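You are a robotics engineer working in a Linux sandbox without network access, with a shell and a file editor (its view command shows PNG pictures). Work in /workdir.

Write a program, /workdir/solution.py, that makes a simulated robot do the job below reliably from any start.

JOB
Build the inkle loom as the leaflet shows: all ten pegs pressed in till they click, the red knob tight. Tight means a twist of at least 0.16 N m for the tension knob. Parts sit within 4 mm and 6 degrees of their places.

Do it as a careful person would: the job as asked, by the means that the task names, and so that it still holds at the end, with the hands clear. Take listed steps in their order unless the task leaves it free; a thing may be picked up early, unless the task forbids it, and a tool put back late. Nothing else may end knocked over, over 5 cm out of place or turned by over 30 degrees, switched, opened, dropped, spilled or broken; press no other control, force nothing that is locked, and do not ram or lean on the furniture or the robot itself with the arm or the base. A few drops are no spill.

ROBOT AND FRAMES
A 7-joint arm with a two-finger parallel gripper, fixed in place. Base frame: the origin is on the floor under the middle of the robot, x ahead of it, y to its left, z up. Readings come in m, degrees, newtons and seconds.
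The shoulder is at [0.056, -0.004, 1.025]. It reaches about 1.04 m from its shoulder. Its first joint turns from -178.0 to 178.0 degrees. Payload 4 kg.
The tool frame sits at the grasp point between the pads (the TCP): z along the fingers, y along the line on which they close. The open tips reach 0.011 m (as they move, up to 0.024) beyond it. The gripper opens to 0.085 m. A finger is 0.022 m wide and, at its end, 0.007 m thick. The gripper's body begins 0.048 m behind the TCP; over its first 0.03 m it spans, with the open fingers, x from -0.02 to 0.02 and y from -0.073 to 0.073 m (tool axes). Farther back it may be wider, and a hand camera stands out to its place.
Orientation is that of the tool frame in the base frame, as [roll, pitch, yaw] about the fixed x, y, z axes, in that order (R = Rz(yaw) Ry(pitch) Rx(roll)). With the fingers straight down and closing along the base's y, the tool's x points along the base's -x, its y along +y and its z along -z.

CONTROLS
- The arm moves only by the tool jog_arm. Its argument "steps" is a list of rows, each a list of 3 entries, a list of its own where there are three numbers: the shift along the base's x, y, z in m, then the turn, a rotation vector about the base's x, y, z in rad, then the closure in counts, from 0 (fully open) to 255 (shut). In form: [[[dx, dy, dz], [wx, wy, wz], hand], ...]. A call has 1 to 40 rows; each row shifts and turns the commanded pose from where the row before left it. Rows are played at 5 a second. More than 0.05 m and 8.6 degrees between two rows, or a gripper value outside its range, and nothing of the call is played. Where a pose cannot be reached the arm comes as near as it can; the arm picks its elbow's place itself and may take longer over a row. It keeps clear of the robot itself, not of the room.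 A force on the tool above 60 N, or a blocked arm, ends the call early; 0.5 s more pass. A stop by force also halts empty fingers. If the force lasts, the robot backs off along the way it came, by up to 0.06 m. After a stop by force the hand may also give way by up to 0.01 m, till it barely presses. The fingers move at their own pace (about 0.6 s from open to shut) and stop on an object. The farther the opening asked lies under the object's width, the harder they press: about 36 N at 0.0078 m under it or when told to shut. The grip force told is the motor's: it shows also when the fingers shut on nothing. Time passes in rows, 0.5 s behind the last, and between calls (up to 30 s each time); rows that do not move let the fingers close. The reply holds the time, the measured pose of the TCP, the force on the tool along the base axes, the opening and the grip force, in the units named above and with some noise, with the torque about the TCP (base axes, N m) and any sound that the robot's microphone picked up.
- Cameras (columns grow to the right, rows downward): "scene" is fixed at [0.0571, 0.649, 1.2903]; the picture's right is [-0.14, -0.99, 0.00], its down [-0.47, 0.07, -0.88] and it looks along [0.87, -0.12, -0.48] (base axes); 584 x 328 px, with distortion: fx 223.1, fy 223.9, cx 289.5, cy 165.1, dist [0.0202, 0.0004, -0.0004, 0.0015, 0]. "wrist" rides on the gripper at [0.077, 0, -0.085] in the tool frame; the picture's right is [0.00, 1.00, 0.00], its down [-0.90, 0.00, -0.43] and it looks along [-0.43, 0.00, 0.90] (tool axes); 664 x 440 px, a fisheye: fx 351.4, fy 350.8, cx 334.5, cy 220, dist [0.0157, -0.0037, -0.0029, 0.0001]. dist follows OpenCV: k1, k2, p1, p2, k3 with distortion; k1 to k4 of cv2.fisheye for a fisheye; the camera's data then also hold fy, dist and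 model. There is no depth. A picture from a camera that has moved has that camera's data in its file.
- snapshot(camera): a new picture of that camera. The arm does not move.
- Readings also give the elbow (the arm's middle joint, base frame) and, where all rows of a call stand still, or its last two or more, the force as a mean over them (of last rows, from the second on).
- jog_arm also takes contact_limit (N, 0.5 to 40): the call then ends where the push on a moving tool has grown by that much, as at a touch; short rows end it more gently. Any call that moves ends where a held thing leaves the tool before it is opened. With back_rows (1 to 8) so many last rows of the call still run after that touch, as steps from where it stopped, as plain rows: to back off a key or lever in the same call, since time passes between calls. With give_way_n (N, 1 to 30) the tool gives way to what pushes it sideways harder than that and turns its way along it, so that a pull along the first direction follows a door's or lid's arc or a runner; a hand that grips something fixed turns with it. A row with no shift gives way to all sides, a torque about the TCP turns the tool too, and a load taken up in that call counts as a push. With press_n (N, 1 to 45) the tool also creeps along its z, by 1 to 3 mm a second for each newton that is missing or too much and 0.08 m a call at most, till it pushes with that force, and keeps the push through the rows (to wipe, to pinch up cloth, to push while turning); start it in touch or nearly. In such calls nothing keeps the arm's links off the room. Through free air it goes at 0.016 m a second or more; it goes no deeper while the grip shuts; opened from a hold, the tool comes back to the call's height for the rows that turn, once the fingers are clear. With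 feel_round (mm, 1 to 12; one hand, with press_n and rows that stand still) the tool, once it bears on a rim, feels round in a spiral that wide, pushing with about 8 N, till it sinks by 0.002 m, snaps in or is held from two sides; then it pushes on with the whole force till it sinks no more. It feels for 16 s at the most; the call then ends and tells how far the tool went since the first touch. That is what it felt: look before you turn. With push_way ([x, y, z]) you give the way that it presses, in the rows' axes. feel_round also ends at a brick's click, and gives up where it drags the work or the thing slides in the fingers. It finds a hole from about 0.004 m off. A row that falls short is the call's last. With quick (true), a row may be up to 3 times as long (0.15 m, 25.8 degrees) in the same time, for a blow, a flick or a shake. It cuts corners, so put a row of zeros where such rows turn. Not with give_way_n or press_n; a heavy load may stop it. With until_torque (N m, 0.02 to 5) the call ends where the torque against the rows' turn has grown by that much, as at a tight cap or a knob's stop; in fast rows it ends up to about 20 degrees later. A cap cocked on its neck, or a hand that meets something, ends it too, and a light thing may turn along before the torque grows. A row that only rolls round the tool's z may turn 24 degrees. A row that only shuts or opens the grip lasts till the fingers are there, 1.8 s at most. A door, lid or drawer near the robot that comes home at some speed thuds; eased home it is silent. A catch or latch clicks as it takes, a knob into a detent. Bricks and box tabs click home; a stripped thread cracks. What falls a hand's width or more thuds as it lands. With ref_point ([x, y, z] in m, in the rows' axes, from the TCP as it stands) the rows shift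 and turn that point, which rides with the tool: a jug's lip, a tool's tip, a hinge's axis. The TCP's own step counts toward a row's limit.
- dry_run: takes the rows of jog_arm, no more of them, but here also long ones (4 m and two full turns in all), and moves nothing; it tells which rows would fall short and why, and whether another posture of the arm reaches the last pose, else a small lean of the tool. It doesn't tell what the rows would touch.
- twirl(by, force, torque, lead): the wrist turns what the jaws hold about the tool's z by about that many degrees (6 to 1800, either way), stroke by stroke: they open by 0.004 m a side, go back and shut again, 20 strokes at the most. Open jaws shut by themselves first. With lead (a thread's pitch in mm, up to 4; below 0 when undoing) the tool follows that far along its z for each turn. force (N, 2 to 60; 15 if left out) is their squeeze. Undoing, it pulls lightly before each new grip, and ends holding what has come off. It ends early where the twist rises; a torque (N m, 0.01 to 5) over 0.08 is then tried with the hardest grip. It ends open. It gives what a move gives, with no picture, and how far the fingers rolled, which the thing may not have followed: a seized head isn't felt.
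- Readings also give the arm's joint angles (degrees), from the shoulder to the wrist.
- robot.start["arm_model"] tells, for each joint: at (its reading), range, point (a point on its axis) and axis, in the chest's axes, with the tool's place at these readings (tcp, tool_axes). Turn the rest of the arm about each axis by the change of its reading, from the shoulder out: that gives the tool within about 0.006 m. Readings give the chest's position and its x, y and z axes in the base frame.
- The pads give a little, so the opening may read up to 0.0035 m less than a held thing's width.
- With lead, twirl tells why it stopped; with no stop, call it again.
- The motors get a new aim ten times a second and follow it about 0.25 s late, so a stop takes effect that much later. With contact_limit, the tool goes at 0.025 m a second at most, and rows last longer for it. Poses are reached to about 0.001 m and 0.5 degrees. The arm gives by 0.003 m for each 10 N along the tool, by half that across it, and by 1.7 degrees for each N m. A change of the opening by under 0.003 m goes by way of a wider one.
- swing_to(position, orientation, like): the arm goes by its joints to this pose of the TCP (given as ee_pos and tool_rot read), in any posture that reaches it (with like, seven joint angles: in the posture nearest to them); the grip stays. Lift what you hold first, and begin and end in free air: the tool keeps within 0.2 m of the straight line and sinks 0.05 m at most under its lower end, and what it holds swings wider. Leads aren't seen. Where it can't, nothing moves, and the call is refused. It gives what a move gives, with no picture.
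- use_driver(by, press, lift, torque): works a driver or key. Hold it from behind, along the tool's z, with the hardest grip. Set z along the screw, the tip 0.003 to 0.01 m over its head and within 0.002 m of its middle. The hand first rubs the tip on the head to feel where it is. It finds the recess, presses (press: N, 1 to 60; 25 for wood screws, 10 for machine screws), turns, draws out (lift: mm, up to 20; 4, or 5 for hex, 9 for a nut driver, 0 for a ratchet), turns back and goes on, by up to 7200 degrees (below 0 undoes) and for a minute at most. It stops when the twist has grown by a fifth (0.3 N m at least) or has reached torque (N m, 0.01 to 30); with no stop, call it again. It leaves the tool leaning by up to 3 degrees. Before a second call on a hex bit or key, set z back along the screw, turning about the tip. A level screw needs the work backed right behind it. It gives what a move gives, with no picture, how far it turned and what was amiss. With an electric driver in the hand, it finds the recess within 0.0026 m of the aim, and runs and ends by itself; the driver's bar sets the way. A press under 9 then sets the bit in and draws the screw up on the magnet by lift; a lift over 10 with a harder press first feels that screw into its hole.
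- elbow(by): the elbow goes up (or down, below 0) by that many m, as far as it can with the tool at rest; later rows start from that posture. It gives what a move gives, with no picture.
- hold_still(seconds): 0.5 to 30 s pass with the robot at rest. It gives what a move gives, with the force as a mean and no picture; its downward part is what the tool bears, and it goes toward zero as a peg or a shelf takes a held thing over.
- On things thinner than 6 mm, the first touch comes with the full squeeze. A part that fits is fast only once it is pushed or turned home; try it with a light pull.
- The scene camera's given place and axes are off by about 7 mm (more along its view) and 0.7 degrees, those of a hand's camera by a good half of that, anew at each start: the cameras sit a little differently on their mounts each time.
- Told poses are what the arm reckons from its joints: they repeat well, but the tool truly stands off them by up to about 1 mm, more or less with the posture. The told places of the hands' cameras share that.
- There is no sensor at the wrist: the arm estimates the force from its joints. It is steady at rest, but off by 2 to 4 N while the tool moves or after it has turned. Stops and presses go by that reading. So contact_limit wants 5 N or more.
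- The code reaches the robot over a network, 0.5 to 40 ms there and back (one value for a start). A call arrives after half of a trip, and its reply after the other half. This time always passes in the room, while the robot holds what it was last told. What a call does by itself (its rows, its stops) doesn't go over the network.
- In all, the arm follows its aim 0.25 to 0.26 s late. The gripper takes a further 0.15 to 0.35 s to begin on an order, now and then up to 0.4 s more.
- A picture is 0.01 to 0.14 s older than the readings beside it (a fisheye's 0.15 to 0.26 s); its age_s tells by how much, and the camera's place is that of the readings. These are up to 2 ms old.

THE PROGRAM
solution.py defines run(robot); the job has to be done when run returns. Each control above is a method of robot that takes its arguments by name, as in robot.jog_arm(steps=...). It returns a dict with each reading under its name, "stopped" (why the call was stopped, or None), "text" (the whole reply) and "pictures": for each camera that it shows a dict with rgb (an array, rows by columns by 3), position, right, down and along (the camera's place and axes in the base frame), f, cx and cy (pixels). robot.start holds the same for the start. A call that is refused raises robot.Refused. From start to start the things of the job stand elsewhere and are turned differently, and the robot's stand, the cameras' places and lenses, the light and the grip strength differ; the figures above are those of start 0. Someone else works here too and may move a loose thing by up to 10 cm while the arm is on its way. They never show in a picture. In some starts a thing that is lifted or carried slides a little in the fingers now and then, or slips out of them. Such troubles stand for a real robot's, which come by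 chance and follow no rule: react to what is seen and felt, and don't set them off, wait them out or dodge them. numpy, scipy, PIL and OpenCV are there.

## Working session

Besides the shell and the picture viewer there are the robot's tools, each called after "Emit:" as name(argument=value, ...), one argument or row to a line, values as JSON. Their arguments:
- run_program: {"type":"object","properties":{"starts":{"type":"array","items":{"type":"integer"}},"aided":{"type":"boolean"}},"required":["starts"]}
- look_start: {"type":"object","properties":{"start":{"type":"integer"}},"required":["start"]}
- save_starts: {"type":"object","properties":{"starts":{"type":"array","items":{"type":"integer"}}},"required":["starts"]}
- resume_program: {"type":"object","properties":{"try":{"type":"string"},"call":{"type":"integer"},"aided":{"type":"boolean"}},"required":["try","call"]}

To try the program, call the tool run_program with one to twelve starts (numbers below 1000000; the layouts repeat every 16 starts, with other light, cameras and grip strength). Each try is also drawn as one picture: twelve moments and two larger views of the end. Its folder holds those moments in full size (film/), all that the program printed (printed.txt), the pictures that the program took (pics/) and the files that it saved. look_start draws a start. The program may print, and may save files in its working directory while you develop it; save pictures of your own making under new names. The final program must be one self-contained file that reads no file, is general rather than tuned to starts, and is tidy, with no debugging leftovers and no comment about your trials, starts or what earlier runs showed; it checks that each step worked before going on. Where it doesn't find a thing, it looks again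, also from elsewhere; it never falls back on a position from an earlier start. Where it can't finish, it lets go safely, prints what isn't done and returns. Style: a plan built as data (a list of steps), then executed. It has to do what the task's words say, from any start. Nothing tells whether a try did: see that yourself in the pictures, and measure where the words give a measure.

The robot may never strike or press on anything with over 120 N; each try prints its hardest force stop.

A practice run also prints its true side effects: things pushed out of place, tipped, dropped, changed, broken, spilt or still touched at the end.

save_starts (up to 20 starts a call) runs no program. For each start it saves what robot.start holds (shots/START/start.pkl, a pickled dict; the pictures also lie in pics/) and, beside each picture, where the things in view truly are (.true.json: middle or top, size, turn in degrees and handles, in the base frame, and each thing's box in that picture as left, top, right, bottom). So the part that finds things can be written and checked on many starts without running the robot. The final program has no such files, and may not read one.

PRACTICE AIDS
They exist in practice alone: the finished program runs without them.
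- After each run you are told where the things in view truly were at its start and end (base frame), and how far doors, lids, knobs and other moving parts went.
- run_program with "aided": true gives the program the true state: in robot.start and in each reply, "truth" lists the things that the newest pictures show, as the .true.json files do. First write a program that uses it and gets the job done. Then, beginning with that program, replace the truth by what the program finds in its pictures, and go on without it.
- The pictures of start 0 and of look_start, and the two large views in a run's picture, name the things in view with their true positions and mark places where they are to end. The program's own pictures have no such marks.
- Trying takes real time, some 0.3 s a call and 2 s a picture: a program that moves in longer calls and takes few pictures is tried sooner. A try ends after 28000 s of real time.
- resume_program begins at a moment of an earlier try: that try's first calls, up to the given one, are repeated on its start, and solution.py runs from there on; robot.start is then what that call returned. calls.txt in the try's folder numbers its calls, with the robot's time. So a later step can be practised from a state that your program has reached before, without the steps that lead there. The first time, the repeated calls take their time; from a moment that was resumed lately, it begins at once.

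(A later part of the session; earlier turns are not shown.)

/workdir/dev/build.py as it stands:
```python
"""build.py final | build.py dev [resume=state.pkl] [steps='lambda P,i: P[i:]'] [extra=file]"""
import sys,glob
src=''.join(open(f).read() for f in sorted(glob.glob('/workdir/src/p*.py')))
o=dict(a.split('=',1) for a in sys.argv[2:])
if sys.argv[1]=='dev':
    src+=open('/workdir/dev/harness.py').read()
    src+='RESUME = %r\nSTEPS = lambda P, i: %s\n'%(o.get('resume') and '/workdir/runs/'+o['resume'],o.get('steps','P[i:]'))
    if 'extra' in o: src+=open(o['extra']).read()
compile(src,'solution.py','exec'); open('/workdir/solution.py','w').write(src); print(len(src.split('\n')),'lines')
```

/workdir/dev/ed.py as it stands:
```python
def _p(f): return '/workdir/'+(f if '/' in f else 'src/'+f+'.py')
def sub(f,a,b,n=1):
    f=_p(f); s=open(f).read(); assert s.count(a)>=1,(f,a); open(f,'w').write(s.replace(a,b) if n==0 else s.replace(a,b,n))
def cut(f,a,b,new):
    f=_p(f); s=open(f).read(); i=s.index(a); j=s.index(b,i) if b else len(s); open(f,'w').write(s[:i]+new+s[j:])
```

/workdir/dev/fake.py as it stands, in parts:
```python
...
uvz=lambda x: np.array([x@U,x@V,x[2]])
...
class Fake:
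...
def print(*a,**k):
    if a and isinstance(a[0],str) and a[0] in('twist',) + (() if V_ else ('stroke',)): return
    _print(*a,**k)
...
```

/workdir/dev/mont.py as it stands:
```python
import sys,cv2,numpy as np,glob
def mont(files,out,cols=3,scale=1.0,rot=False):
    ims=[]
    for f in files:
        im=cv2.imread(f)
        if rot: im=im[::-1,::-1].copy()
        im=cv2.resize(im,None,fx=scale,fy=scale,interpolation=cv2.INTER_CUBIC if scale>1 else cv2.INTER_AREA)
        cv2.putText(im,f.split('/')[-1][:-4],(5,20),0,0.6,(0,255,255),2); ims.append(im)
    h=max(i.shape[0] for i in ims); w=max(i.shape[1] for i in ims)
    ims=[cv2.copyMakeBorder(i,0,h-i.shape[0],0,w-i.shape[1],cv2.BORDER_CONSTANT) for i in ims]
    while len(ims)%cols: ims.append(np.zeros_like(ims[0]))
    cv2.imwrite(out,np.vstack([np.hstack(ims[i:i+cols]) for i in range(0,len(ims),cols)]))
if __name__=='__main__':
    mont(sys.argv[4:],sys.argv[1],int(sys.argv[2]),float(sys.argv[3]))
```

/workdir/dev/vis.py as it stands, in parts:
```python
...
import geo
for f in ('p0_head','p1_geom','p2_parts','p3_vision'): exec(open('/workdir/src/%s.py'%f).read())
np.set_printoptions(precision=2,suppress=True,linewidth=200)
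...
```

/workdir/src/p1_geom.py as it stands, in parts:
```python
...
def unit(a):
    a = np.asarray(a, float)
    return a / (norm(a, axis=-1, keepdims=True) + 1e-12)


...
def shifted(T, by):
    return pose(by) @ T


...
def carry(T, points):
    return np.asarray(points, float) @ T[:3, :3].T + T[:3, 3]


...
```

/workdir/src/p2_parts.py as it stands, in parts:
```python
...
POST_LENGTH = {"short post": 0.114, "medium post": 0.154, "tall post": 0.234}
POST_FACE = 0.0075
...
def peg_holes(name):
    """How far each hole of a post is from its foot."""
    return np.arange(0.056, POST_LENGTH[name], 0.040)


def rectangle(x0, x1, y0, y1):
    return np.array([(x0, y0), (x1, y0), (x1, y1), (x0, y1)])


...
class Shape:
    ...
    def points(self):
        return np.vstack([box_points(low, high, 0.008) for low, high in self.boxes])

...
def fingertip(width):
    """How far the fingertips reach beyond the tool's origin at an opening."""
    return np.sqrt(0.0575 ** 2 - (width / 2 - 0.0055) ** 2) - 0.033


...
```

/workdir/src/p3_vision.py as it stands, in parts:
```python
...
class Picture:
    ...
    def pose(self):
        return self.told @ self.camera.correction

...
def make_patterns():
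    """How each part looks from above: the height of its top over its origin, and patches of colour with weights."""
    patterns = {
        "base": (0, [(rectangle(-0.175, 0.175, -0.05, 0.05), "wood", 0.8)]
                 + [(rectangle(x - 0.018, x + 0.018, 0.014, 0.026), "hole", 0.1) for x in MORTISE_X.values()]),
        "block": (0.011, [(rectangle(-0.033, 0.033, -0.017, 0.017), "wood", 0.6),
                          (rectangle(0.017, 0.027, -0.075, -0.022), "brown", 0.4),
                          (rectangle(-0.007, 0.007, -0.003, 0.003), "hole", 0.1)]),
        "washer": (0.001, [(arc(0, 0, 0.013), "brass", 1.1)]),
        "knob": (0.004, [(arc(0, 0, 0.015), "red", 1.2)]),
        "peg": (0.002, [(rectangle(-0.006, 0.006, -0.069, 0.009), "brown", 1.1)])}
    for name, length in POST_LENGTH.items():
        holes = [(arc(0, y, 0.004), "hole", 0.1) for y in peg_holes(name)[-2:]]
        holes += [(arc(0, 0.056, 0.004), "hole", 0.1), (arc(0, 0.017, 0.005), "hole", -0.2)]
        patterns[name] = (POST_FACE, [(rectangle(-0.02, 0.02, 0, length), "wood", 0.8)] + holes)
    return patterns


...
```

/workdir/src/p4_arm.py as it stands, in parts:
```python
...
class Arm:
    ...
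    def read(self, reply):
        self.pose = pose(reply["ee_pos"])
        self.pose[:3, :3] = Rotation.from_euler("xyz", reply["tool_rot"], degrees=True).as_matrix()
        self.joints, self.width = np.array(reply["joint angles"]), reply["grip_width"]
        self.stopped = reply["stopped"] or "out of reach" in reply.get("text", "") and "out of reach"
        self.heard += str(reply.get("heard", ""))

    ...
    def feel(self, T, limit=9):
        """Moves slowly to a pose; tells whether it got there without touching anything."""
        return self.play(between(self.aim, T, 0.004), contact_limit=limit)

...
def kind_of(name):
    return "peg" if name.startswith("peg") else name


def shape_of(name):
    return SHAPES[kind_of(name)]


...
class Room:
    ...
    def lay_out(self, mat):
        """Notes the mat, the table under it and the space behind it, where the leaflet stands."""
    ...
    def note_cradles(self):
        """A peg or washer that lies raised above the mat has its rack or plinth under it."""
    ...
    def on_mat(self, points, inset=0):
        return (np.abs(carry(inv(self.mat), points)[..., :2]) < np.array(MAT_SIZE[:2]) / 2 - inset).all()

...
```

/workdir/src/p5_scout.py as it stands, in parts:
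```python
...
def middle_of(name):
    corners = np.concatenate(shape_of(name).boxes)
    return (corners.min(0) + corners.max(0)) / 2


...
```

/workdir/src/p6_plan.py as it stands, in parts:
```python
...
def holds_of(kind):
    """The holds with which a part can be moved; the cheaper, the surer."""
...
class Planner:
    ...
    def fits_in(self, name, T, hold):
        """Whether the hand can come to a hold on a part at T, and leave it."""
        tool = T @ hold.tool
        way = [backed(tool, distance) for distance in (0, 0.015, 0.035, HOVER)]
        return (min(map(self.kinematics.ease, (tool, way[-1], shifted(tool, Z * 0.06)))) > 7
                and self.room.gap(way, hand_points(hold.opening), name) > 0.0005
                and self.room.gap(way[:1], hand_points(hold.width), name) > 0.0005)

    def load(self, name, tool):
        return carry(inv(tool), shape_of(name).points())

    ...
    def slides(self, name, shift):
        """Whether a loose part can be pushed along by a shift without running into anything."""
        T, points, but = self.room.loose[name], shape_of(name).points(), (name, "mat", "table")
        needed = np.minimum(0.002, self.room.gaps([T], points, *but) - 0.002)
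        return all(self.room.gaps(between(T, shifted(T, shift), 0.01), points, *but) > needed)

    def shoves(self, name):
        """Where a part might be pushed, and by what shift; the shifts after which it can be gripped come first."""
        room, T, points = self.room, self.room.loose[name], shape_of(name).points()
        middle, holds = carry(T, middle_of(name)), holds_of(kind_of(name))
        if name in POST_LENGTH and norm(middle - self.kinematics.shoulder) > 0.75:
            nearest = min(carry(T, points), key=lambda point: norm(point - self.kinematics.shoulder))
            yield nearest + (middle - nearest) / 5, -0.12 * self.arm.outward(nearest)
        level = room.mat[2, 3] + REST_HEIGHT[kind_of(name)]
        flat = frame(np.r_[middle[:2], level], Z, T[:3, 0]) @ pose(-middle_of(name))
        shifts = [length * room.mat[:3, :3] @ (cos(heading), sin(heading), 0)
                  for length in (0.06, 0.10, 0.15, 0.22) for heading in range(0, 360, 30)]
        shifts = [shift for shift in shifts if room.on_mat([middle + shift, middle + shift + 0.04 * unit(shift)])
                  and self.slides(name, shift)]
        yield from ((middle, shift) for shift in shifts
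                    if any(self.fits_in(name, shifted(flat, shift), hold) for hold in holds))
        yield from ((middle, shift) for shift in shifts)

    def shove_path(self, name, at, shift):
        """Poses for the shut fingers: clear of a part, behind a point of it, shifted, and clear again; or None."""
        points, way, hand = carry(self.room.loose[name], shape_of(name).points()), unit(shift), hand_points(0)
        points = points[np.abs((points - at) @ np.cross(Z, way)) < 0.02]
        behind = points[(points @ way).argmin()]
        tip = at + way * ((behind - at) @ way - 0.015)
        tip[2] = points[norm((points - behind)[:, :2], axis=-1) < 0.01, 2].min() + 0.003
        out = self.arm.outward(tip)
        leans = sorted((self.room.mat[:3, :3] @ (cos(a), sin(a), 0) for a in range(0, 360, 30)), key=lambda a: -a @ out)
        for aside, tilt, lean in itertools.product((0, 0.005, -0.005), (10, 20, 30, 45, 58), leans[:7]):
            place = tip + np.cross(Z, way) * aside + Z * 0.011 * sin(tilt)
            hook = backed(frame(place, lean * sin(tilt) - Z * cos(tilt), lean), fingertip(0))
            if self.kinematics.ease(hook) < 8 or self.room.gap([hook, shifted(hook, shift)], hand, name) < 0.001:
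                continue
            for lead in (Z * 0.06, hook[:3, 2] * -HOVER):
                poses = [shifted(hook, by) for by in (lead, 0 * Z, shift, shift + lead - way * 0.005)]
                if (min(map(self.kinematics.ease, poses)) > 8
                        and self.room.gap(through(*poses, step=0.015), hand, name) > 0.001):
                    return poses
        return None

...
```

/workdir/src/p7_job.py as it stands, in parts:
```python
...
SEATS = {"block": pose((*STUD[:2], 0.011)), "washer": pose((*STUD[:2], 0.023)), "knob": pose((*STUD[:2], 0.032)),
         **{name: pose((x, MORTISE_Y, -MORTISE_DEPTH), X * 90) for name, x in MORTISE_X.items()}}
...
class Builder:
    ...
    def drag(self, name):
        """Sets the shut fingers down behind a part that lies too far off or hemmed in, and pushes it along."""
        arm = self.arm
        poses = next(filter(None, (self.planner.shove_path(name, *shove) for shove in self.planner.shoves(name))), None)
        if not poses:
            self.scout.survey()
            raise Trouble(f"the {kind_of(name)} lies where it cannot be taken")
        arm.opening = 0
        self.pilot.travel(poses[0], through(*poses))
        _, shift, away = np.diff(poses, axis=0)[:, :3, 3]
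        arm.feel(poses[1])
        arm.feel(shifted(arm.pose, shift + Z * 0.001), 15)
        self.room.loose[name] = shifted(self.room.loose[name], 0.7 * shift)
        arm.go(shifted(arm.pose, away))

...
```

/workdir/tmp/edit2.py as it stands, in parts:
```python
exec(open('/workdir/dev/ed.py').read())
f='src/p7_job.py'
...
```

```bash
cd /workdir && cat dev/fake.py; ls runs/059_start310; ls tmp/*.py; sed -n 75,154p src/p1_geom.py
```

```text
"""Kinematic stand-in for the robot with perfect sight: tests the planner on all layouts."""
import sys,glob,json,pickle,time
sys.path.insert(0,'/workdir/dev')
for f in sorted(glob.glob('/workdir/src/p*.py')): exec(compile(open(f).read(),f,'exec'))
np.set_printoptions(precision=3,suppress=True,linewidth=200)
U=np.array([1,-1,0])/2**.5; V=np.array([1,1,0])/2**.5
uvz=lambda x: np.array([x@U,x@V,x[2]])
NAMES={'tension block':'block','brass washer':'washer','tension knob':'knob'}
def layout(s,rng=None):
    d=json.load(open('/workdir/shots/%d/pics/000_scene.true.json'%s))['things']
    b=np.array([t for t in d if t['name']=='brass washer'][0]['centre'])-0.01*U+0.15*V; b[2]=0.785
    base=pose(b,Z*-45); W={}
    for t in d:
        n=NAMES.get(t['name'],t['name'])
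        if n not in REST_HEIGHT: continue
        T=pose(t['centre'],Z*t['yaw'])
        if t['tilt']>2:
            c=carry(inv(base),T[:3,3]); ax=U if c[1]<-0.2 else V
            if n=='tall post': ax=T[:3,0]*np.sign(T[:3,0]@V)
            T=turned(T,T[:3,3],ax*t['tilt'])
        off={'block':(0,-0.030,0)}.get(n,middle_of(n))
        W[n]=T@pose(-np.array(off))
    for i in range(10): W['peg %d'%i]=base@pose((-0.222-0.042*(i%5),-0.140+0.13*(i//5)+0.0295,-0.022))
    if rng is not None:
        room=Room(); room.base=base; room.lay_out(base@pose((0,-0.05,-0.034))); room.loose=W; room.note_cradles()
        n=rng.choice(['block','knob','short post','medium post','tall post'])
        for k in range(200):
            c=carry(W[n],middle_of(n))+np.r_[rng.uniform(-0.07,0.07,2),0]; c[2]=0.751+REST_HEIGHT[n]
            T=pose(c,Z*(np.degrees(np.arctan2(W[n][1,0],W[n][0,0]))+rng.uniform(-40,40)))@pose(-middle_of(n))
            if room.gap([T],shape_of(n).points(),n,'mat','table')>0.015 and carry(inv(base),c)[1]>-0.21: W[n]=T; break
    return base,W
class Fake:
    class Refused(Exception): pass
    def __init__(s,start,rng=None):
        s.start=pickle.load(open('/workdir/shots/%d/start.pkl'%start,'rb')); s.k=Kinematics(s.start)
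        s.q=np.array([s.start['joint angles']],float); s.T=s.k.forward(s.q)[0][0]; s.t=0; s.w=0.085; s.base,s.W=layout(start,rng); s.held=None; s.pics=0; s.swings=0; s.worst=99; s.b=None; s.drags=0;s.lays=0
    def reply(s,**k):
        return dict(ee_pos=s.T[:3,3].copy(),tool_rot=Rotation.from_matrix(s.T[:3,:3]).as_euler('xyz',degrees=True),grip_width=s.w,force=[0,0,0],ft_torque=[0,0,0],stopped=None,**{'joint angles':s.q[0]},**k)
    def jog_arm(s,steps,**kw):
        assert 1<=len(steps)<=40
        for d,w,h in steps:
            assert norm(d)<=0.05 and np.degrees(norm(w))<=(25.8 if kw.get('quick') else 8.6),(d,w)
            s.T=turned(shifted(s.T,d),s.T[:3,3]+d,np.degrees(w))
            for share in (0.34,0.5,1,1):
                tools,J=s.k.forward(s.q); turn=np.cross(tools[:,:3,:3],s.T[:3,:3],axis=-2).sum(-1)/2
                e=np.c_[s.T[:3,3]-tools[:,:3,3],turn][...,None]*share; Jt=J.transpose(0,2,1)
                s.q+=np.degrees(Jt@np.linalg.solve(J@Jt+1e-6*np.eye(6),e))[...,0]
            m=s.k.margin(s.q[0]); s.worst=min(s.worst,m)
            if m<-3: print('   LIMIT',s.q[0].round())
            s.t+=0.2; o=0.0853*(1-h/255)
            if h==255 and s.held is None:
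                for n,T in sorted(s.W.items(),key=lambda i:i[0]!='knob'):
                    if norm(carry(T,shape_of(n).points())-carry(s.T,Z*0.018),axis=-1).min()<0.012 and s.w>0.02 and len(steps)==1:
                        P=carry(inv(s.T)@T,box_points(*shape_of(n).boxes[0],0.004)); s.held=n,inv(s.T)@T; s.w=np.ptp(P[:,1]) if n not in('knob','washer') else {'knob':0.031,'washer':0.026}[n]; break
            if h<255 and s.held: s.held=None
            if s.held: s.W[s.held[0]]=s.T@s.held[1]
            else: s.w=o
        s.t+=0.5+(1.1 if len(steps)==1 and abs(o-getattr(s,'o',0))>0.003 else 0); s.o=o
        return s.reply(**({'heard':'snap'} if s.held and s.b.held and 'peg' in s.held[0] and any(n in POST_LENGTH and abs(carry(inv(T),s.W[s.held[0]][:3,3])[2]-0.0075)<0.0015 for n,T in s.W.items()) else {}))
    def swing_to(s,position,orientation,like):
        s.T=pose(position); s.T[:3,:3]=Rotation.from_euler('xyz',orientation,degrees=True).as_matrix()
        q=np.array([like]); path=s.k.forward(np.linspace(s.q[0],q[0],20))[0]
        P=path[:,:3,3]; d=unit(P[-1]-P[0]); dev=norm((P-P[0])-np.outer(((P-P[0])@d).clip(0,norm(P[-1]-P[0])),d),axis=-1).max()
        if V_: print('   swing',s.q[0].round(),q[0].round(),'dev %.2f sink %.2f'%(dev,min(P[0,2],P[-1,2])-P[:,2].min()))
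        s.t+=np.abs(q-s.q).max()/20+1; s.q=q; s.swings+=1; return s.reply()
def picture(self):
    r=self.robot; r.t+=0.7; r.pics+=1; return type('P',(),dict(tool=self.pose,b=r.b,width=self.width))
Arm.picture=picture
def glimpse(self):
    r=self.arm.robot; self.pilot.look(r.base[:3,3]-0.08*V,0.47,ahead=15); return r.base
Scout.glimpse_base=glimpse
def fit(shape,start,*a,**k): return Fit(start,1,100)
def knob_spin(p,T): return -min(p.b.wound,2275)
def recognise(self,name,pictures,around,span,count=1,anyhow=False):
    kind=kind_of(name)
    W=self.arm.robot.W
    c=[T for n,T in W.items() if kind_of(n)==kind and T[2,3]<0.78]
    return sorted(c,key=lambda T:norm(carry(T,middle_of(kind))-around))[:count]
Scout.recognise=recognise
_drag=Builder.drag
def drag(self,name):
    _print('   drag',name,norm(carry(self.room.loose[name],middle_of(name))-self.arm.kinematics.shoulder).round(2)); _drag(self,name); r=self.arm.robot; r.drags+=1; T=r.W[name]; L=POST_LENGTH.get(name,0)
    ends=carry(T,[(0,0,0),(0,L,0)]); i=norm(ends-r.k.shoulder,axis=-1).argmin(); a=ends[i]-0.10*self.arm.outward(ends[i]); d=unit((ends[1-i]-a)*(1,1,0)) if L else Y
    a[2]=0.751+REST_HEIGHT[kind_of(name)]
    self.room.loose[name]=r.W[name]=frame(a+d*L*i,Z,np.cross(d*(1-2*i),Z))
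Builder.drag=drag
_pick=Builder.pick
def pick(self,name,hold,path):
    if V_: print('   pick',name,'tilt',round(180-tilt_of(hold.tool)),'w',hold.width,'cost',round(hold.cost),'len',len(path),'t',round(self.arm.robot.t))
    _pick(self,name,hold,path)
Builder.pick=pick
_fp=Planner.free_places
def fp(self,name,holds):
    t=time.process_time(); g=_fp(self,name,holds)
    if V_: print('   free',name,len(g),'cpu %.1f'%(time.process_time()-t))
    return g
Planner.free_places=fp
_ch=Planner.choose
def ch(self,name,T,holds,goals,*a):
    t=time.process_time(); g=_ch(self,name,T,holds,goals,*a)
    if V_ and (g is None or time.process_time()-t>1): print('   choose',name,g is not None,'usable',sum(self.fits_in(name,T,h) for h in holds),'cpu %.1f'%(time.process_time()-t))
    return g
Planner.choose=ch
_lay=Builder.lay_down
def lay(self,goal):
    self.arm.robot.lays+=1
    if V_: print('   lay',carry(inv(self.room.base)@goal.pose,middle_of(self.held)),round(np.degrees(np.arctan2(goal.pose[1,0],goal.pose[0,0]))+45))
    _lay(self,goal)
Builder.lay_down=lay
_print=print
def print(*a,**k):
    if a and isinstance(a[0],str) and a[0] in('twist',) + (() if V_ else ('stroke',)): return
    _print(*a,**k)
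if __name__=='__main__':
    V_='-v' in sys.argv; R='-r' in sys.argv
    for s in [int(a) for a in sys.argv[1:] if a[0]!='-']:
        r=Fake(s%16,np.random.default_rng(s) if s>=16 else None); b=r.b=Builder(r); t0=time.process_time(); ts=[]
        for st in PLAN:
            t1=r.t
            if not attempt(b,st,r.Refused): print('FAILED',s,st.words); break
            ts.append(round(r.t-t1))
        print(s,'sim',round(r.t),ts,'pics',r.pics,'swings',r.swings,'lays',r.lays,'drags',r.drags,'margin',round(r.worst),'cpu',round(time.process_time()-t0),flush=True)
calls.txt
film
film.png
log.txt
pics
printed.txt
solution.py
state_0.pkl
state_36.pkl
trace.pkl
tmp/a.py
tmp/b.py
tmp/blk.py
tmp/c.py
tmp/cal.py
tmp/cal2.py
tmp/col.py
tmp/d.py
tmp/e.py
tmp/edit1.py
tmp/edit2.py
tmp/f.py
tmp/final_043.py
tmp/final_051.py
tmp/final_058.py
tmp/fk.py
tmp/g.py
tmp/h.py
tmp/hand.py
tmp/pg.py
tmp/q.py
tmp/sh.py
tmp/tr.py
tmp/tw.py
tmp/v.py
tmp/w.py
tmp/x_drop.py
tmp/x_drop_peg.py
tmp/x_flip.py
tmp/x_knob.py
tmp/x_knob2.py
tmp/x_nudge.py
tmp/x_pinch.py
tmp/x_post.py
tmp/x_servo.py
tmp/x_top.py
tmp/x_z.py
    poses[:, :3, :3] = (Rotation.from_rotvec(swing * t, degrees=True).as_matrix() @ A[:3, :3]
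                        @ Rotation.from_rotvec(Z * roll * t, degrees=True).as_matrix())
    poses[:, :3, 3] = A[:3, 3] + way * t
    return list(poses)


def through(*poses, step=0.04):
    return [T for A, B in zip(poses, poses[1:]) for T in between(A, B, step)]


class Kinematics:
    """Tells where the joints go, so that moves can be chosen that keep off their limits."""

    SWIVELS = np.array([0, 20, -20, 40, -40, 60, -60])

    def __init__(self, start):
        model = start["arm_model"]
        self.points = np.array(model["point"]) + start["chest position"]
        self.axes, self.at, self.limits = unit(model["axis"]), np.array(model["at"]), np.array(model["range"])
        self.tool = pose(np.add(model["tcp"], start["chest position"]))
        self.tool[:3, :3] = np.transpose(model["tool_axes"])
        self.shoulder = np.r_[self.points[0, :2], self.points[1, 2]]
        self.upper, self.fore, self.hand = norm(
            np.diff([self.shoulder, self.points[3], self.points[5], self.tool[:3, 3]], axis=0), axis=-1)

    def forward(self, joints):
        """The tool's poses and Jacobians for rows of joint angles."""
        chain, points, axes = np.tile(np.eye(4), (len(joints), 1, 1)), [], []
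        turns = Rotation.from_rotvec(((joints - self.at)[..., None] * self.axes).reshape(-1, 3), degrees=True)
        links = np.tile(np.eye(4), (len(joints), 7, 1, 1))
        links[..., :3, :3] = turns.as_matrix().reshape(-1, 7, 3, 3)
        links[..., :3, 3] = self.points - (links[..., :3, :3] @ self.points[..., None])[..., 0]
        for i in range(7):
            points.append(chain[:, :3, :3] @ self.points[i] + chain[:, :3, 3])
            axes.append(chain[:, :3, :3] @ self.axes[i])
            chain = chain @ links[:, i]
        tools, points, axes = chain @ self.tool, np.stack(points, 1), np.stack(axes, 1)
        return tools, np.concatenate([np.cross(axes, tools[:, None, :3, 3] - points), axes], -1).transpose(0, 2, 1)

    def postures(self, T):
        """Joint angles that give a pose, for several swivels of the elbow."""
        swivel = self.SWIVELS[:, None]
        wrist = T[:3, 3] - self.hand * T[:3, 2] - self.shoulder
        line, span = unit(wrist), np.clip(norm(wrist), 0.15, self.upper + self.fore - 1e-5)
        foot = (self.upper ** 2 - self.fore ** 2 + span ** 2) / (2 * span)
        side = unit(np.cross(Z, line))
        out = cos(swivel) * np.cross(line, side) + sin(swivel) * side
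        elbow = foot * line + np.sqrt(self.upper ** 2 - foot ** 2) * out
        upper, fore = unit(elbow), unit(span * line - elbow)
        hinge, level = unit(np.cross(upper, fore)), unit(np.cross(Z, upper))
        M = np.stack([np.cross(hinge, fore), hinge, fore], -2) @ (T[:3, :3] * [-1, -1, 1])
        return np.degrees(np.stack([
            np.arctan2(upper[:, 1], upper[:, 0]), np.arccos(upper[:, 2]),
            np.arctan2((hinge * np.cross(level, upper)).sum(-1), (hinge * level).sum(-1)),
            np.arccos((upper * fore).sum(-1)), -np.arctan2(M[:, 1, 2], M[:, 0, 2]),
            np.arccos(np.clip(M[:, 2, 2], -1, 1)), -np.arctan2(M[:, 2, 1], -M[:, 2, 0])], -1))

    def margin(self, joints):
        """The degrees that joint angles keep from their limits, a stretched arm, a low elbow and a locked wrist."""
        room = np.minimum(joints - self.limits[:, 0], self.limits[:, 1] + (0, 0, 0, 3, 0, 0, 0) - joints).min(-1)
        _, shoulder, _, elbow, forearm, wrist, _ = np.moveaxis(joints, -1, 0)
        return np.min([room, elbow - 14, 105 - np.abs(shoulder), np.hypot(wrist, np.abs(forearm) - 90) - 10], 0)

    def ease(self, T):
        return self.margin(self.postures(T)).max()

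    def follow(self, joints, path):
        """The margins along a path, as pose by posture, when the joints move as little as they can."""
        joints, margins = np.array(joints, float, ndmin=2), []
        for T in path:
            before = joints.copy()
            for share in (0.5, 1):
                tools, J = self.forward(joints)
                turn = np.cross(tools[:, :3, :3], T[:3, :3], axis=-2).sum(-1) / 2
                error = np.c_[T[:3, 3] - tools[:, :3, 3], turn][..., None] * share
                Jt = J.transpose(0, 2, 1)
                joints += np.degrees(Jt @ np.linalg.solve(J @ Jt + 1e-5 * np.eye(6), error))[..., 0]
            margins.append(np.minimum(self.margin(joints), 2 * (32 - np.abs(joints - before).max(-1))))
        return np.array(margins)
```

```bash
cd /workdir && cat > tmp/e.py <<'EOF'
exec(open('dev/ed.py').read())
sub('p6_plan', '''        yield from ((middle, shift) for shift in shifts
                    if any(self.fits_in(name, shifted(flat, shift), hold) for hold in holds))
        yield from ((middle, shift) for shift in shifts)
''', '''        shoves = [(middle, shift) for shift in shifts] + list(self.end_shoves(name))
        yield from ((at, shift) for at, shift in shoves
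                    if any(self.fits_in(name, shifted(flat, shift), hold) for hold in holds))
        yield from shoves

    def end_shoves(self, name):
        """Slanting pushes on the ends of a peg or post, which lever it away from whatever it lies along."""
        T = self.room.loose[name]
        if kind_of(name) == "peg" or name in POST_LENGTH:
            middle, half = carry(T, middle_of(name)), np.ptp(shape_of(name).points()[:, 1]) / 2
            for length, slant, end in itertools.product((0.07, 0.10), (25, -25), (1, -1)):
                shift = length * carry(pose(turn=Z * slant), unit(T[:3, 1] * (end, end, 0)))
                at = middle - T[:3, 1] * end * half + 0.007 * np.sign(slant) * np.cross(Z, unit(shift))
                if self.room.on_mat([middle + shift], 0.02) and self.slides(name, shift):
                    yield at, shift
''')
EOF
python3 tmp/e.py; cat > tmp/wall.py <<'EOF'
import sys,pickle,time
src=open('/workdir/dev/fake.py').read().split("if __name__")[0]
exec(src); V_=False
def setup(lay,npegs=9):
    r=Fake(lay); b=r.b=Builder(r); room=b.room
    room.base=r.base; room.lay_out(r.base@pose((0,-0.05,-0.034))); room.loose=dict(r.W); room.note_cradles(); room.loose={}
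    room.fitted=dict(SEATS); k=0
    for post in ("short post","tall post","medium post"):
        for n,h in enumerate(peg_holes(post)):
            if k<npegs: room.fitted[f"peg {n+1} of the {post}"]=SEATS[post]@pose((0,h,POST_FACE),X*-90)
            k+=1
    return b
if __name__=='__main__':
  for lay in map(int,sys.argv[1:]):
    b=setup(lay); room=b.room; P=b.planner
    for c,yaw in [((x,-0.0585,-0.027),90) for x in (-0.129,-0.09,-0.05,0,0.05,0.1,0.14)]+[((-0.1835,0,-0.027),0),((0.1835,0,-0.027),0),((-0.05,0.0585,-0.027),90),((0.1,0.0585,-0.027),90),((-0.09,-0.02,0.007),0),((-0.09,0,0.007),90),((-0.05,-0.01,0.007),90),((-0.05,-0.025,0.007),0),((0,-0.02,0.007),10),((0.09,-0.02,0.007),10),((0.11,-0.02,0.007),90),((-0.05,-0.095,-0.027),0),((-0.05,-0.075,-0.027),70)]:
        room.loose={'peg 0':room.base@pose(c,Z*yaw)@pose(-middle_of('peg'))}; t=time.process_time()
        n=sum(P.fits_in('peg 0',room.loose['peg 0'],h) for h in holds_of('peg')); out=None
        if not n:
            for at,sh in P.shoves('peg 0'):
                p=P.shove_path('peg 0',at,sh)
                if p: out=(carry(inv(room.base),p[1][:3,3]+p[1][:3,2]*fingertip(0)),uvz(sh),uvz(p[1][:3,2])); break
        print(lay,c,yaw,'holds',n,out,'cpu %.1f'%(time.process_time()-t),flush=True)
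EOF
python3 tmp/wall.py 6 > tmp/w6.txt & python3 tmp/wall.py 8 > tmp/w8.txt; wait; cat tmp/w6.txt tmp/w8.txt
```

```text
6 (-0.129, -0.0585, -0.027) 90 holds 0 (array([-0.07 , -0.057, -0.022]), array([-0.063, -0.03 ,  0.   ]), array([ 0.   ,  0.848, -0.53 ])) cpu 12.9
6 (-0.09, -0.0585, -0.027) 90 holds 0 (array([-0.031, -0.057, -0.022]), array([-0.063, -0.03 ,  0.   ]), array([ 0.   ,  0.848, -0.53 ])) cpu 13.3
6 (-0.05, -0.0585, -0.027) 90 holds 0 (array([-0.108, -0.058, -0.019]), array([ 0.063, -0.03 ,  0.   ]), array([ 0.   ,  0.848, -0.53 ])) cpu 14.5
6 (0, -0.0585, -0.027) 90 holds 0 (array([-0.054, -0.058, -0.019]), array([ 0.22, -0.  ,  0.  ]), array([ 0.   ,  0.848, -0.53 ])) cpu 11.8
6 (0.05, -0.0585, -0.027) 90 holds 0 (array([-0.004, -0.058, -0.019]), array([ 0.15, -0.  ,  0.  ]), array([ 0.   ,  0.848, -0.53 ])) cpu 8.7
6 (0.1, -0.0585, -0.027) 90 holds 0 (array([ 0.046, -0.058, -0.019]), array([ 0.1, -0. ,  0. ]), array([ 0.   ,  0.848, -0.53 ])) cpu 5.6
6 (0.14, -0.0585, -0.027) 90 holds 0 (array([ 0.086, -0.058, -0.019]), array([ 0.06, -0.  ,  0.  ]), array([ 0.   ,  0.848, -0.53 ])) cpu 1.2
6 (-0.1835, 0, -0.027) 0 holds 0 (array([-0.183,  0.054, -0.019]), array([-0.  , -0.06,  0.  ]), array([ 0.848, -0.   , -0.53 ])) cpu 2.5
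6 (0.1835, 0, -0.027) 0 holds 0 (array([ 0.187, -0.061, -0.024]), array([0.03 , 0.063, 0.   ]), array([ 0.   ,  0.707, -0.707])) cpu 10.7
6 (-0.05, 0.0585, -0.027) 90 holds 0 None cpu 14.0
6 (0.1, 0.0585, -0.027) 90 holds 0 None cpu 8.7
6 (-0.09, -0.02, 0.007) 0 holds 5 None cpu 0.5
6 (-0.09, 0, 0.007) 90 holds 0 None cpu 35.4
6 (-0.05, -0.01, 0.007) 90 holds 0 None cpu 30.7
6 (-0.05, -0.025, 0.007) 0 holds 1 None cpu 0.5
6 (0, -0.02, 0.007) 10 holds 11 None cpu 0.5
6 (0.09, -0.02, 0.007) 10 holds 0 (array([ 0.09 , -0.075,  0.005]), array([0.  , 0.06, 0.  ]), array([ 0.174, -0.   , -0.985])) cpu 7.1
6 (0.11, -0.02, 0.007) 90 holds 0 None cpu 29.8
6 (-0.05, -0.095, -0.027) 0 holds 15 None cpu 0.8
6 (-0.05, -0.075, -0.027) 70 holds 3 None cpu 1.0
8 (-0.129, -0.0585, -0.027) 90 holds 0 (array([-0.068, -0.062, -0.022]), array([-0.063, -0.03 ,  0.   ]), array([-0.424,  0.734, -0.53 ])) cpu 13.2
8 (-0.09, -0.0585, -0.027) 90 holds 0 (array([-0.029, -0.062, -0.024]), array([-0.063, -0.03 ,  0.   ]), array([-0.354,  0.612, -0.707])) cpu 14.0
8 (-0.05, -0.0585, -0.027) 90 holds 0 (array([-0.104, -0.063, -0.019]), array([ 0.22, -0.  ,  0.  ]), array([-0.424,  0.734, -0.53 ])) cpu 13.2
8 (0, -0.0585, -0.027) 90 holds 0 (array([-0.054, -0.063, -0.019]), array([ 0.22, -0.  ,  0.  ]), array([-0.424,  0.734, -0.53 ])) cpu 14.1
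8 (0.05, -0.0585, -0.027) 90 holds 0 (array([-0.004, -0.058, -0.019]), array([ 0.15, -0.  ,  0.  ]), array([ 0.   ,  0.848, -0.53 ])) cpu 9.8
8 (0.1, -0.0585, -0.027) 90 holds 0 (array([ 0.046, -0.058, -0.019]), array([ 0.06, -0.  ,  0.  ]), array([ 0.   ,  0.848, -0.53 ])) cpu 1.5
8 (0.14, -0.0585, -0.027) 90 holds 0 (array([ 0.086, -0.059, -0.019]), array([ 0.06, -0.  ,  0.  ]), array([ 0.   ,  0.848, -0.53 ])) cpu 1.1
8 (-0.1835, 0, -0.027) 0 holds 0 (array([-0.183,  0.054, -0.019]), array([-0.  , -0.06,  0.  ]), array([ 0.848, -0.   , -0.53 ])) cpu 2.3
8 (0.1835, 0, -0.027) 0 holds 0 (array([ 0.188,  0.054, -0.021]), array([-0.  , -0.06,  0.  ]), array([-0.354,  0.612, -0.707])) cpu 4.2
8 (-0.05, 0.0585, -0.027) 90 holds 0 None cpu 20.5
8 (0.1, 0.0585, -0.027) 90 holds 0 None cpu 18.3
8 (-0.09, -0.02, 0.007) 0 holds 2 None cpu 0.6
8 (-0.09, 0, 0.007) 90 holds 0 None cpu 38.0
8 (-0.05, -0.01, 0.007) 90 holds 0 None cpu 33.2
8 (-0.05, -0.025, 0.007) 0 holds 1 None cpu 0.6
8 (0, -0.02, 0.007) 10 holds 11 None cpu 0.7
8 (0.09, -0.02, 0.007) 10 holds 0 (array([ 0.09 , -0.075,  0.005]), array([0.  , 0.06, 0.  ]), array([ 0.174, -0.   , -0.985])) cpu 9.3
8 (0.11, -0.02, 0.007) 90 holds 0 None cpu 40.5
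8 (-0.05, -0.095, -0.027) 0 holds 12 None cpu 0.8
8 (-0.05, -0.075, -0.027) 70 holds 3 None cpu 0.9
```

```bash
cd /workdir && cat > tmp/e.py <<'EOF'
exec(open('dev/ed.py').read())
sub('p6_plan', '''        tip[2] = points[norm((points - behind)[:, :2], axis=-1) < 0.01, 2].min() + 0.003
''', '''        tip[2] = points[norm((points - behind)[:, :2], axis=-1) < 0.018, 2].min() + 0.002
''')
sub('p7_job', '''        arm.feel(poses[1])
        arm.feel(shifted(arm.pose, shift + Z * 0.001), 15)
''', '''        touched = not arm.feel(poses[1])
        arm.feel(shifted(arm.aim, shift + Z * 0.001 * touched), 15)
''')
sub('p3_vision', '''        "peg": (0.002, [(rectangle(-0.006, 0.006, -0.069, 0.009), "brown", 1.1)])}
''', '''        "peg": (0.002, [(rectangle(-0.006, 0.006, -0.069, 0.009), "brown", 1.1)]
                + [(rectangle(-0.006, 0.006, y, y + 0.02), "brown", -0.6) for y in (-0.100, 0.020)])}
''')
EOF
python3 tmp/e.py; python3 - <<'EOF'
import pickle,numpy as np,glob
for f in sorted(glob.glob('/workdir/src/p*.py')): exec(open(f).read())
st=pickle.load(open('/workdir/runs/059_start310/state_36.pkl','rb')); st.pop('aim'); st['held']=None; st['step']=19; st['loose']={}
st['base']=pose((0.701,0.211,st['base'][2,3]),Z*-46); st['fitted']=dict(SEATS); k=0
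for post in ("short post","tall post","medium post"):
    for n,h in enumerate(peg_holes(post)):
        if k<9: st['fitted'][f"peg {n+1} of the {post}"]=SEATS[post]@pose((0,h,POST_FACE),X*-90)
        k+=1
pickle.dump(st,open('/workdir/runs/059_start310/state_873.pkl','wb'))
EOF
python3 dev/build.py dev resume=059_start310/state_873.pkl 'steps=P[19:]'
```

```text
1921 lines
```

Emit:
resume_program(
  try="058_start310",
  call=873,
  aided=true,
)

```text
start 310: the program ran to its end; ended at 1762 s after 159 calls; force stops 0; side effects: none; picture: runs/060_start310/film.png
truly, at the start (base frame, m): short post middle [0.813, -0.046, 0.758], turned -135.0 degrees; tall post middle [0.93, -0.184, 0.758], turned -9.0 degrees; medium post middle [0.929, 0.05, 0.758], turned 65.0 degrees; tension block middle [0.638, 0.016, 0.762], turned -50.0 degrees; brass washer middle [0.605, 0.096, 0.76], turned -45.0 degrees; warp peg middle [0.329, 0.386, 0.763], turned -45.0 degrees; warp peg middle [0.359, 0.356, 0.763], turned -45.0 degrees; warp peg middle [0.388, 0.326, 0.763], turned -45.0 degrees; warp peg middle [0.418, 0.297, 0.763], turned -45.0 degrees; warp peg middle [0.448, 0.267, 0.763], turned -45.0 degrees; warp peg middle [0.421, 0.478, 0.763], turned -45.0 degrees; warp peg middle [0.451, 0.448, 0.763], turned -45.0 degrees; warp peg middle [0.48, 0.418, 0.763], turned -45.0 degrees; warp peg middle [0.51, 0.389, 0.763], turned -45.0 degrees; warp peg middle [0.54, 0.359, 0.763], turned -45.0 degrees; tension knob middle [0.75, 0.029, 0.759], turned 106.0 degrees
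truly, at the end (base frame, m): short post middle [0.62, 0.321, 0.816], turned -46.0 degrees; tall post middle [0.679, 0.259, 0.876], turned -46.0 degrees; medium post middle [0.809, 0.128, 0.836], turned -46.0 degrees; tension block middle [0.727, 0.171, 0.796], turned -46.0 degrees; warp peg middle [0.781, 0.101, 0.854], turned -46.0 degrees; warp peg middle [0.65, 0.231, 0.973], turned -46.0 degrees; warp peg middle [0.651, 0.232, 0.933], turned -45.0 degrees; warp peg middle [0.652, 0.233, 0.854], turned -46.0 degrees; warp peg middle [0.653, 0.233, 0.813], turned -45.0 degrees; warp peg middle [0.782, 0.101, 0.814], turned -46.0 degrees; warp peg middle [0.569, 0.263, 0.758], turned 47.0 degrees; warp peg middle [0.651, 0.232, 0.894], turned -46.0 degrees; warp peg middle [0.592, 0.294, 0.853], turned -46.0 degrees; warp peg middle [0.592, 0.294, 0.813], turned -46.0 degrees; tension knob middle [0.747, 0.193, 0.817], turned 13.0 degrees; loom base middle [0.701, 0.211, 0.784], turned -46.0 degrees
TROUBLE c910 p12 the peg lies where it cannot be taken
TROUBLE c934 p20 the peg lies where it cannot be taken
TROUBLE c958 p28 the peg lies where it cannot be taken
TROUBLE c1005 p43 the peg lies where it cannot be taken
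TROUBLE c1029 p51 the peg lies where it cannot be taken
Not done: press peg 3 into the medium post; take the hand clear
END t 1761.9 calls 1032 pics 52 cpu 156
```

```bash
cd /workdir; d=$(ls -d runs/060_*); grep -v "try_route\|^    pic\|rel left\|twist_in" $d/log.txt | cut -c1-230 | head -90
```

```text
    c874 t1423.3  init<<module> n1  [102.4 753.5 883.5] F [ 2.  -1.2 -0.8] w85.3 q [  77   62   71   78  -67   50 -152]   
STEP 19 press peg 3 into the medium post call 874 t 1423.3 cpu 1
  recognise#41 peg [1, 2, 3, 4, 5] 0 of 1 cpu 1.9
  recognise#206 peg [1, 2, 3, 4, 5] 1 of 1 cpu 5.1
       [73.6 -2.4 11.1] sup 0.84 err [-61.5  16.8 -19.1] yaw 134.1/-46 tilt 23.9/92
  recognise#245 peg [6, 7] 0 of 1 cpu 1.3
  recognise#410 peg [6, 7] 1 of 1 cpu 4.9
       [77.  -7.5  8.4]  err [-58.2  11.7 -21.8] yaw 129.8/-46 tilt 0.0/92
  recognise#446 peg [8, 9, 10, 11, 12] 1 of 1 cpu 1.6
       [-205.3  216.5  -23.8]  err [-65.8 238.5 -53. ] yaw -159.4/-46 tilt 0.0/92
TROUBLE c910 p12 the peg lies where it cannot be taken
press peg 3 into the medium post: the peg lies where it cannot be taken
  fit#448 refit base [13] sup 1.00 n143 moved [0.2 1.1 0.2] [ 0.  -0.   0.2] at [346.7 645.9 784. ] yaw -45.77
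  recognise#487 peg [14, 15] 0 of 1 cpu 1.3
  recognise#652 peg [14, 15] 1 of 1 cpu 5.4
       [-90.1 236.7 -25.9] sup 0.69 err [-37.2 257.3 -54.9] yaw -62.5/-45 tilt 22.8/94
  recognise#688 peg [16, 17, 18, 19, 20] 1 of 1 cpu 1.7
       [-210.8  217.1  -19.6] sup 0.90 err [-71.9 239.4 -48.6] yaw 15.6/-46 tilt 5.5/92
TROUBLE c934 p20 the peg lies where it cannot be taken
press peg 3 into the medium post: the peg lies where it cannot be taken
  fit#690 refit base [21] sup 1.00 n141 moved [ 0.1 -0.2  0.3] [ 0. -0.  0.] at [346.8 645.8 784.1] yaw -45.76
  recognise#729 peg [22, 23] 0 of 1 cpu 1.5
  recognise#894 peg [22, 23] 1 of 1 cpu 5.5
       [-91.3 229.6 -19.2] sup 0.69 err [-38.5 250.  -48.1] yaw 114.2/-45 tilt 21.2/94
  recognise#930 peg [24, 25, 26, 27, 28] 1 of 1 cpu 1.6
       [-589.6 -175.7  -25.8] sup 0.81 err [-461.5 -110.5    0.2] yaw 121.5/47 tilt 15.6/90
TROUBLE c958 p28 the peg lies where it cannot be taken
press peg 3 into the medium post: the peg lies where it cannot be taken
  fit#932 refit base [29] sup 1.00 n143 moved [-0.2 -0.   0.2] [ 0. -0.  0.] at [346.5 645.7 784.1] yaw -45.71
  recognise#971 peg [30, 31] 0 of 1 cpu 1.2
  recognise#1144 peg [30, 31] 0 of 1 cpu 4.9
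  recognise#1187 peg [32, 33, 34, 35, 36] 0 of 1 cpu 1.8
  recognise#1352 peg [32, 33, 34, 35, 36] 1 of 1 cpu 5.4
       [77.6 -4.7  2.5]  err [-57.5  15.7 -27.4] yaw -47.6/-46 tilt 0.0/92
    c987 t1650.9 swing_to swing<change_posture n0 {'like': [-50.65210283657289, 37.73040338517011, -64.36923711111159, 81.17968962732192, -5.726281194562998, 66.390145567089, 140.47477280435572]} [ 355.9  455.4 1080.1] F [0.8 0.3 
  recognise#1391 peg [37, 38] 0 of 1 cpu 1.2
  recognise#1556 peg [37, 38] 1 of 1 cpu 4.8
       [  79.6 -248.4  -43. ]  err [ -58.5 -228.   -73. ] yaw 44.3/-46 tilt 0.0/92
  recognise#1600 peg [39, 40, 41, 42, 43] 0 of 1 cpu 1.8
  recognise#1765 peg [39, 40, 41, 42, 43] 1 of 1 cpu 5.3
       [ 81.4 -18.9  22.6] sup 0.64 err [-53.8   1.4  -7.4] yaw 130.4/-46 tilt 18.4/92
TROUBLE c1005 p43 the peg lies where it cannot be taken
press peg 3 into the medium post: the peg lies where it cannot be taken
  fit#1767 refit base [44] sup 1.00 n136 moved [-0.2 -0.1  0.1] [-0. -0.  0.] at [346.3 645.7 783.9] yaw -45.70
  recognise#1770 peg [45, 46] 0 of 1 cpu 0.2
  recognise#1855 peg [45, 46] 1 of 1 cpu 2.5
       [77.5 -8.8  4.5]  err [-57.9  11.5 -25.6] yaw -47.6/-46 tilt 0.0/92
  recognise#1891 peg [47, 48, 49, 50, 51] 1 of 1 cpu 1.7
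       [-206.   216.6  -23.3]  err [-67.8 238.2 -52.4] yaw 21.7/-46 tilt 0.0/92
TROUBLE c1029 p51 the peg lies where it cannot be taken
press peg 3 into the medium post: the peg lies where it cannot be taken
  fit#1893 refit base [52] sup 1.00 n143 moved [-0.1 -0.   0.2] [-0. -0. -0.] at [346.2 645.6 784. ] yaw -45.73
Not done: press peg 3 into the medium post; take the hand clear
END t 1761.9 calls 1032 pics 52 cpu 156
MARK call 1032
```

```bash
cd /workdir && cat tmp/tr.py | head -40; ls dev; cd runs/060_start310/pics; ls -v | grep wrist.png | head -14 | tr '\n' ' '; python3 ../../../dev/mont.py /workdir/tmp/m.png 3 0.9 $(ls -v | grep wrist.png | sed -n '2,10p')
```

```text
import pickle,sys,numpy as np
np.set_printoptions(precision=1,suppress=True)
U=np.array([1,-1,0])/2**.5;V=np.array([1,1,0])/2**.5
run=sys.argv[1]; a,b=int(sys.argv[2]),int(sys.argv[3]); names=sys.argv[4:]
tr=pickle.load(open(f'runs/{run}/trace.pkl','rb'))
for e in tr:
    if e[0]=='pic' and a<=e[1]<=b:
        print('pic',e[1],' | '.join('%s %s y%.0f t%.0f'%(t['name'][-6:],np.array([np.dot(t['centre'],U),np.dot(t['centre'],V),t['centre'][2]])*1000,t['yaw'],t['tilt']) for t in e[4] if any(n in t['name'] for n in names)))
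build.py
data.py
ed.py
explore_head.py
fake.py
geo.py
harness.py
kin_test.py
mech_head.py
mech_post.py
mont.py
pinv_test.py
replay.py
restate.py
survey.py
vis.py
934_wrist.png 938_wrist.png 941_wrist.png 944_wrist.png 947_wrist.png 950_wrist.png 953_wrist.png 956_wrist.png 959_wrist.png 962_wrist.png 966_wrist.png 969_wrist.png 972_wrist.png 975_wrist.png 
```

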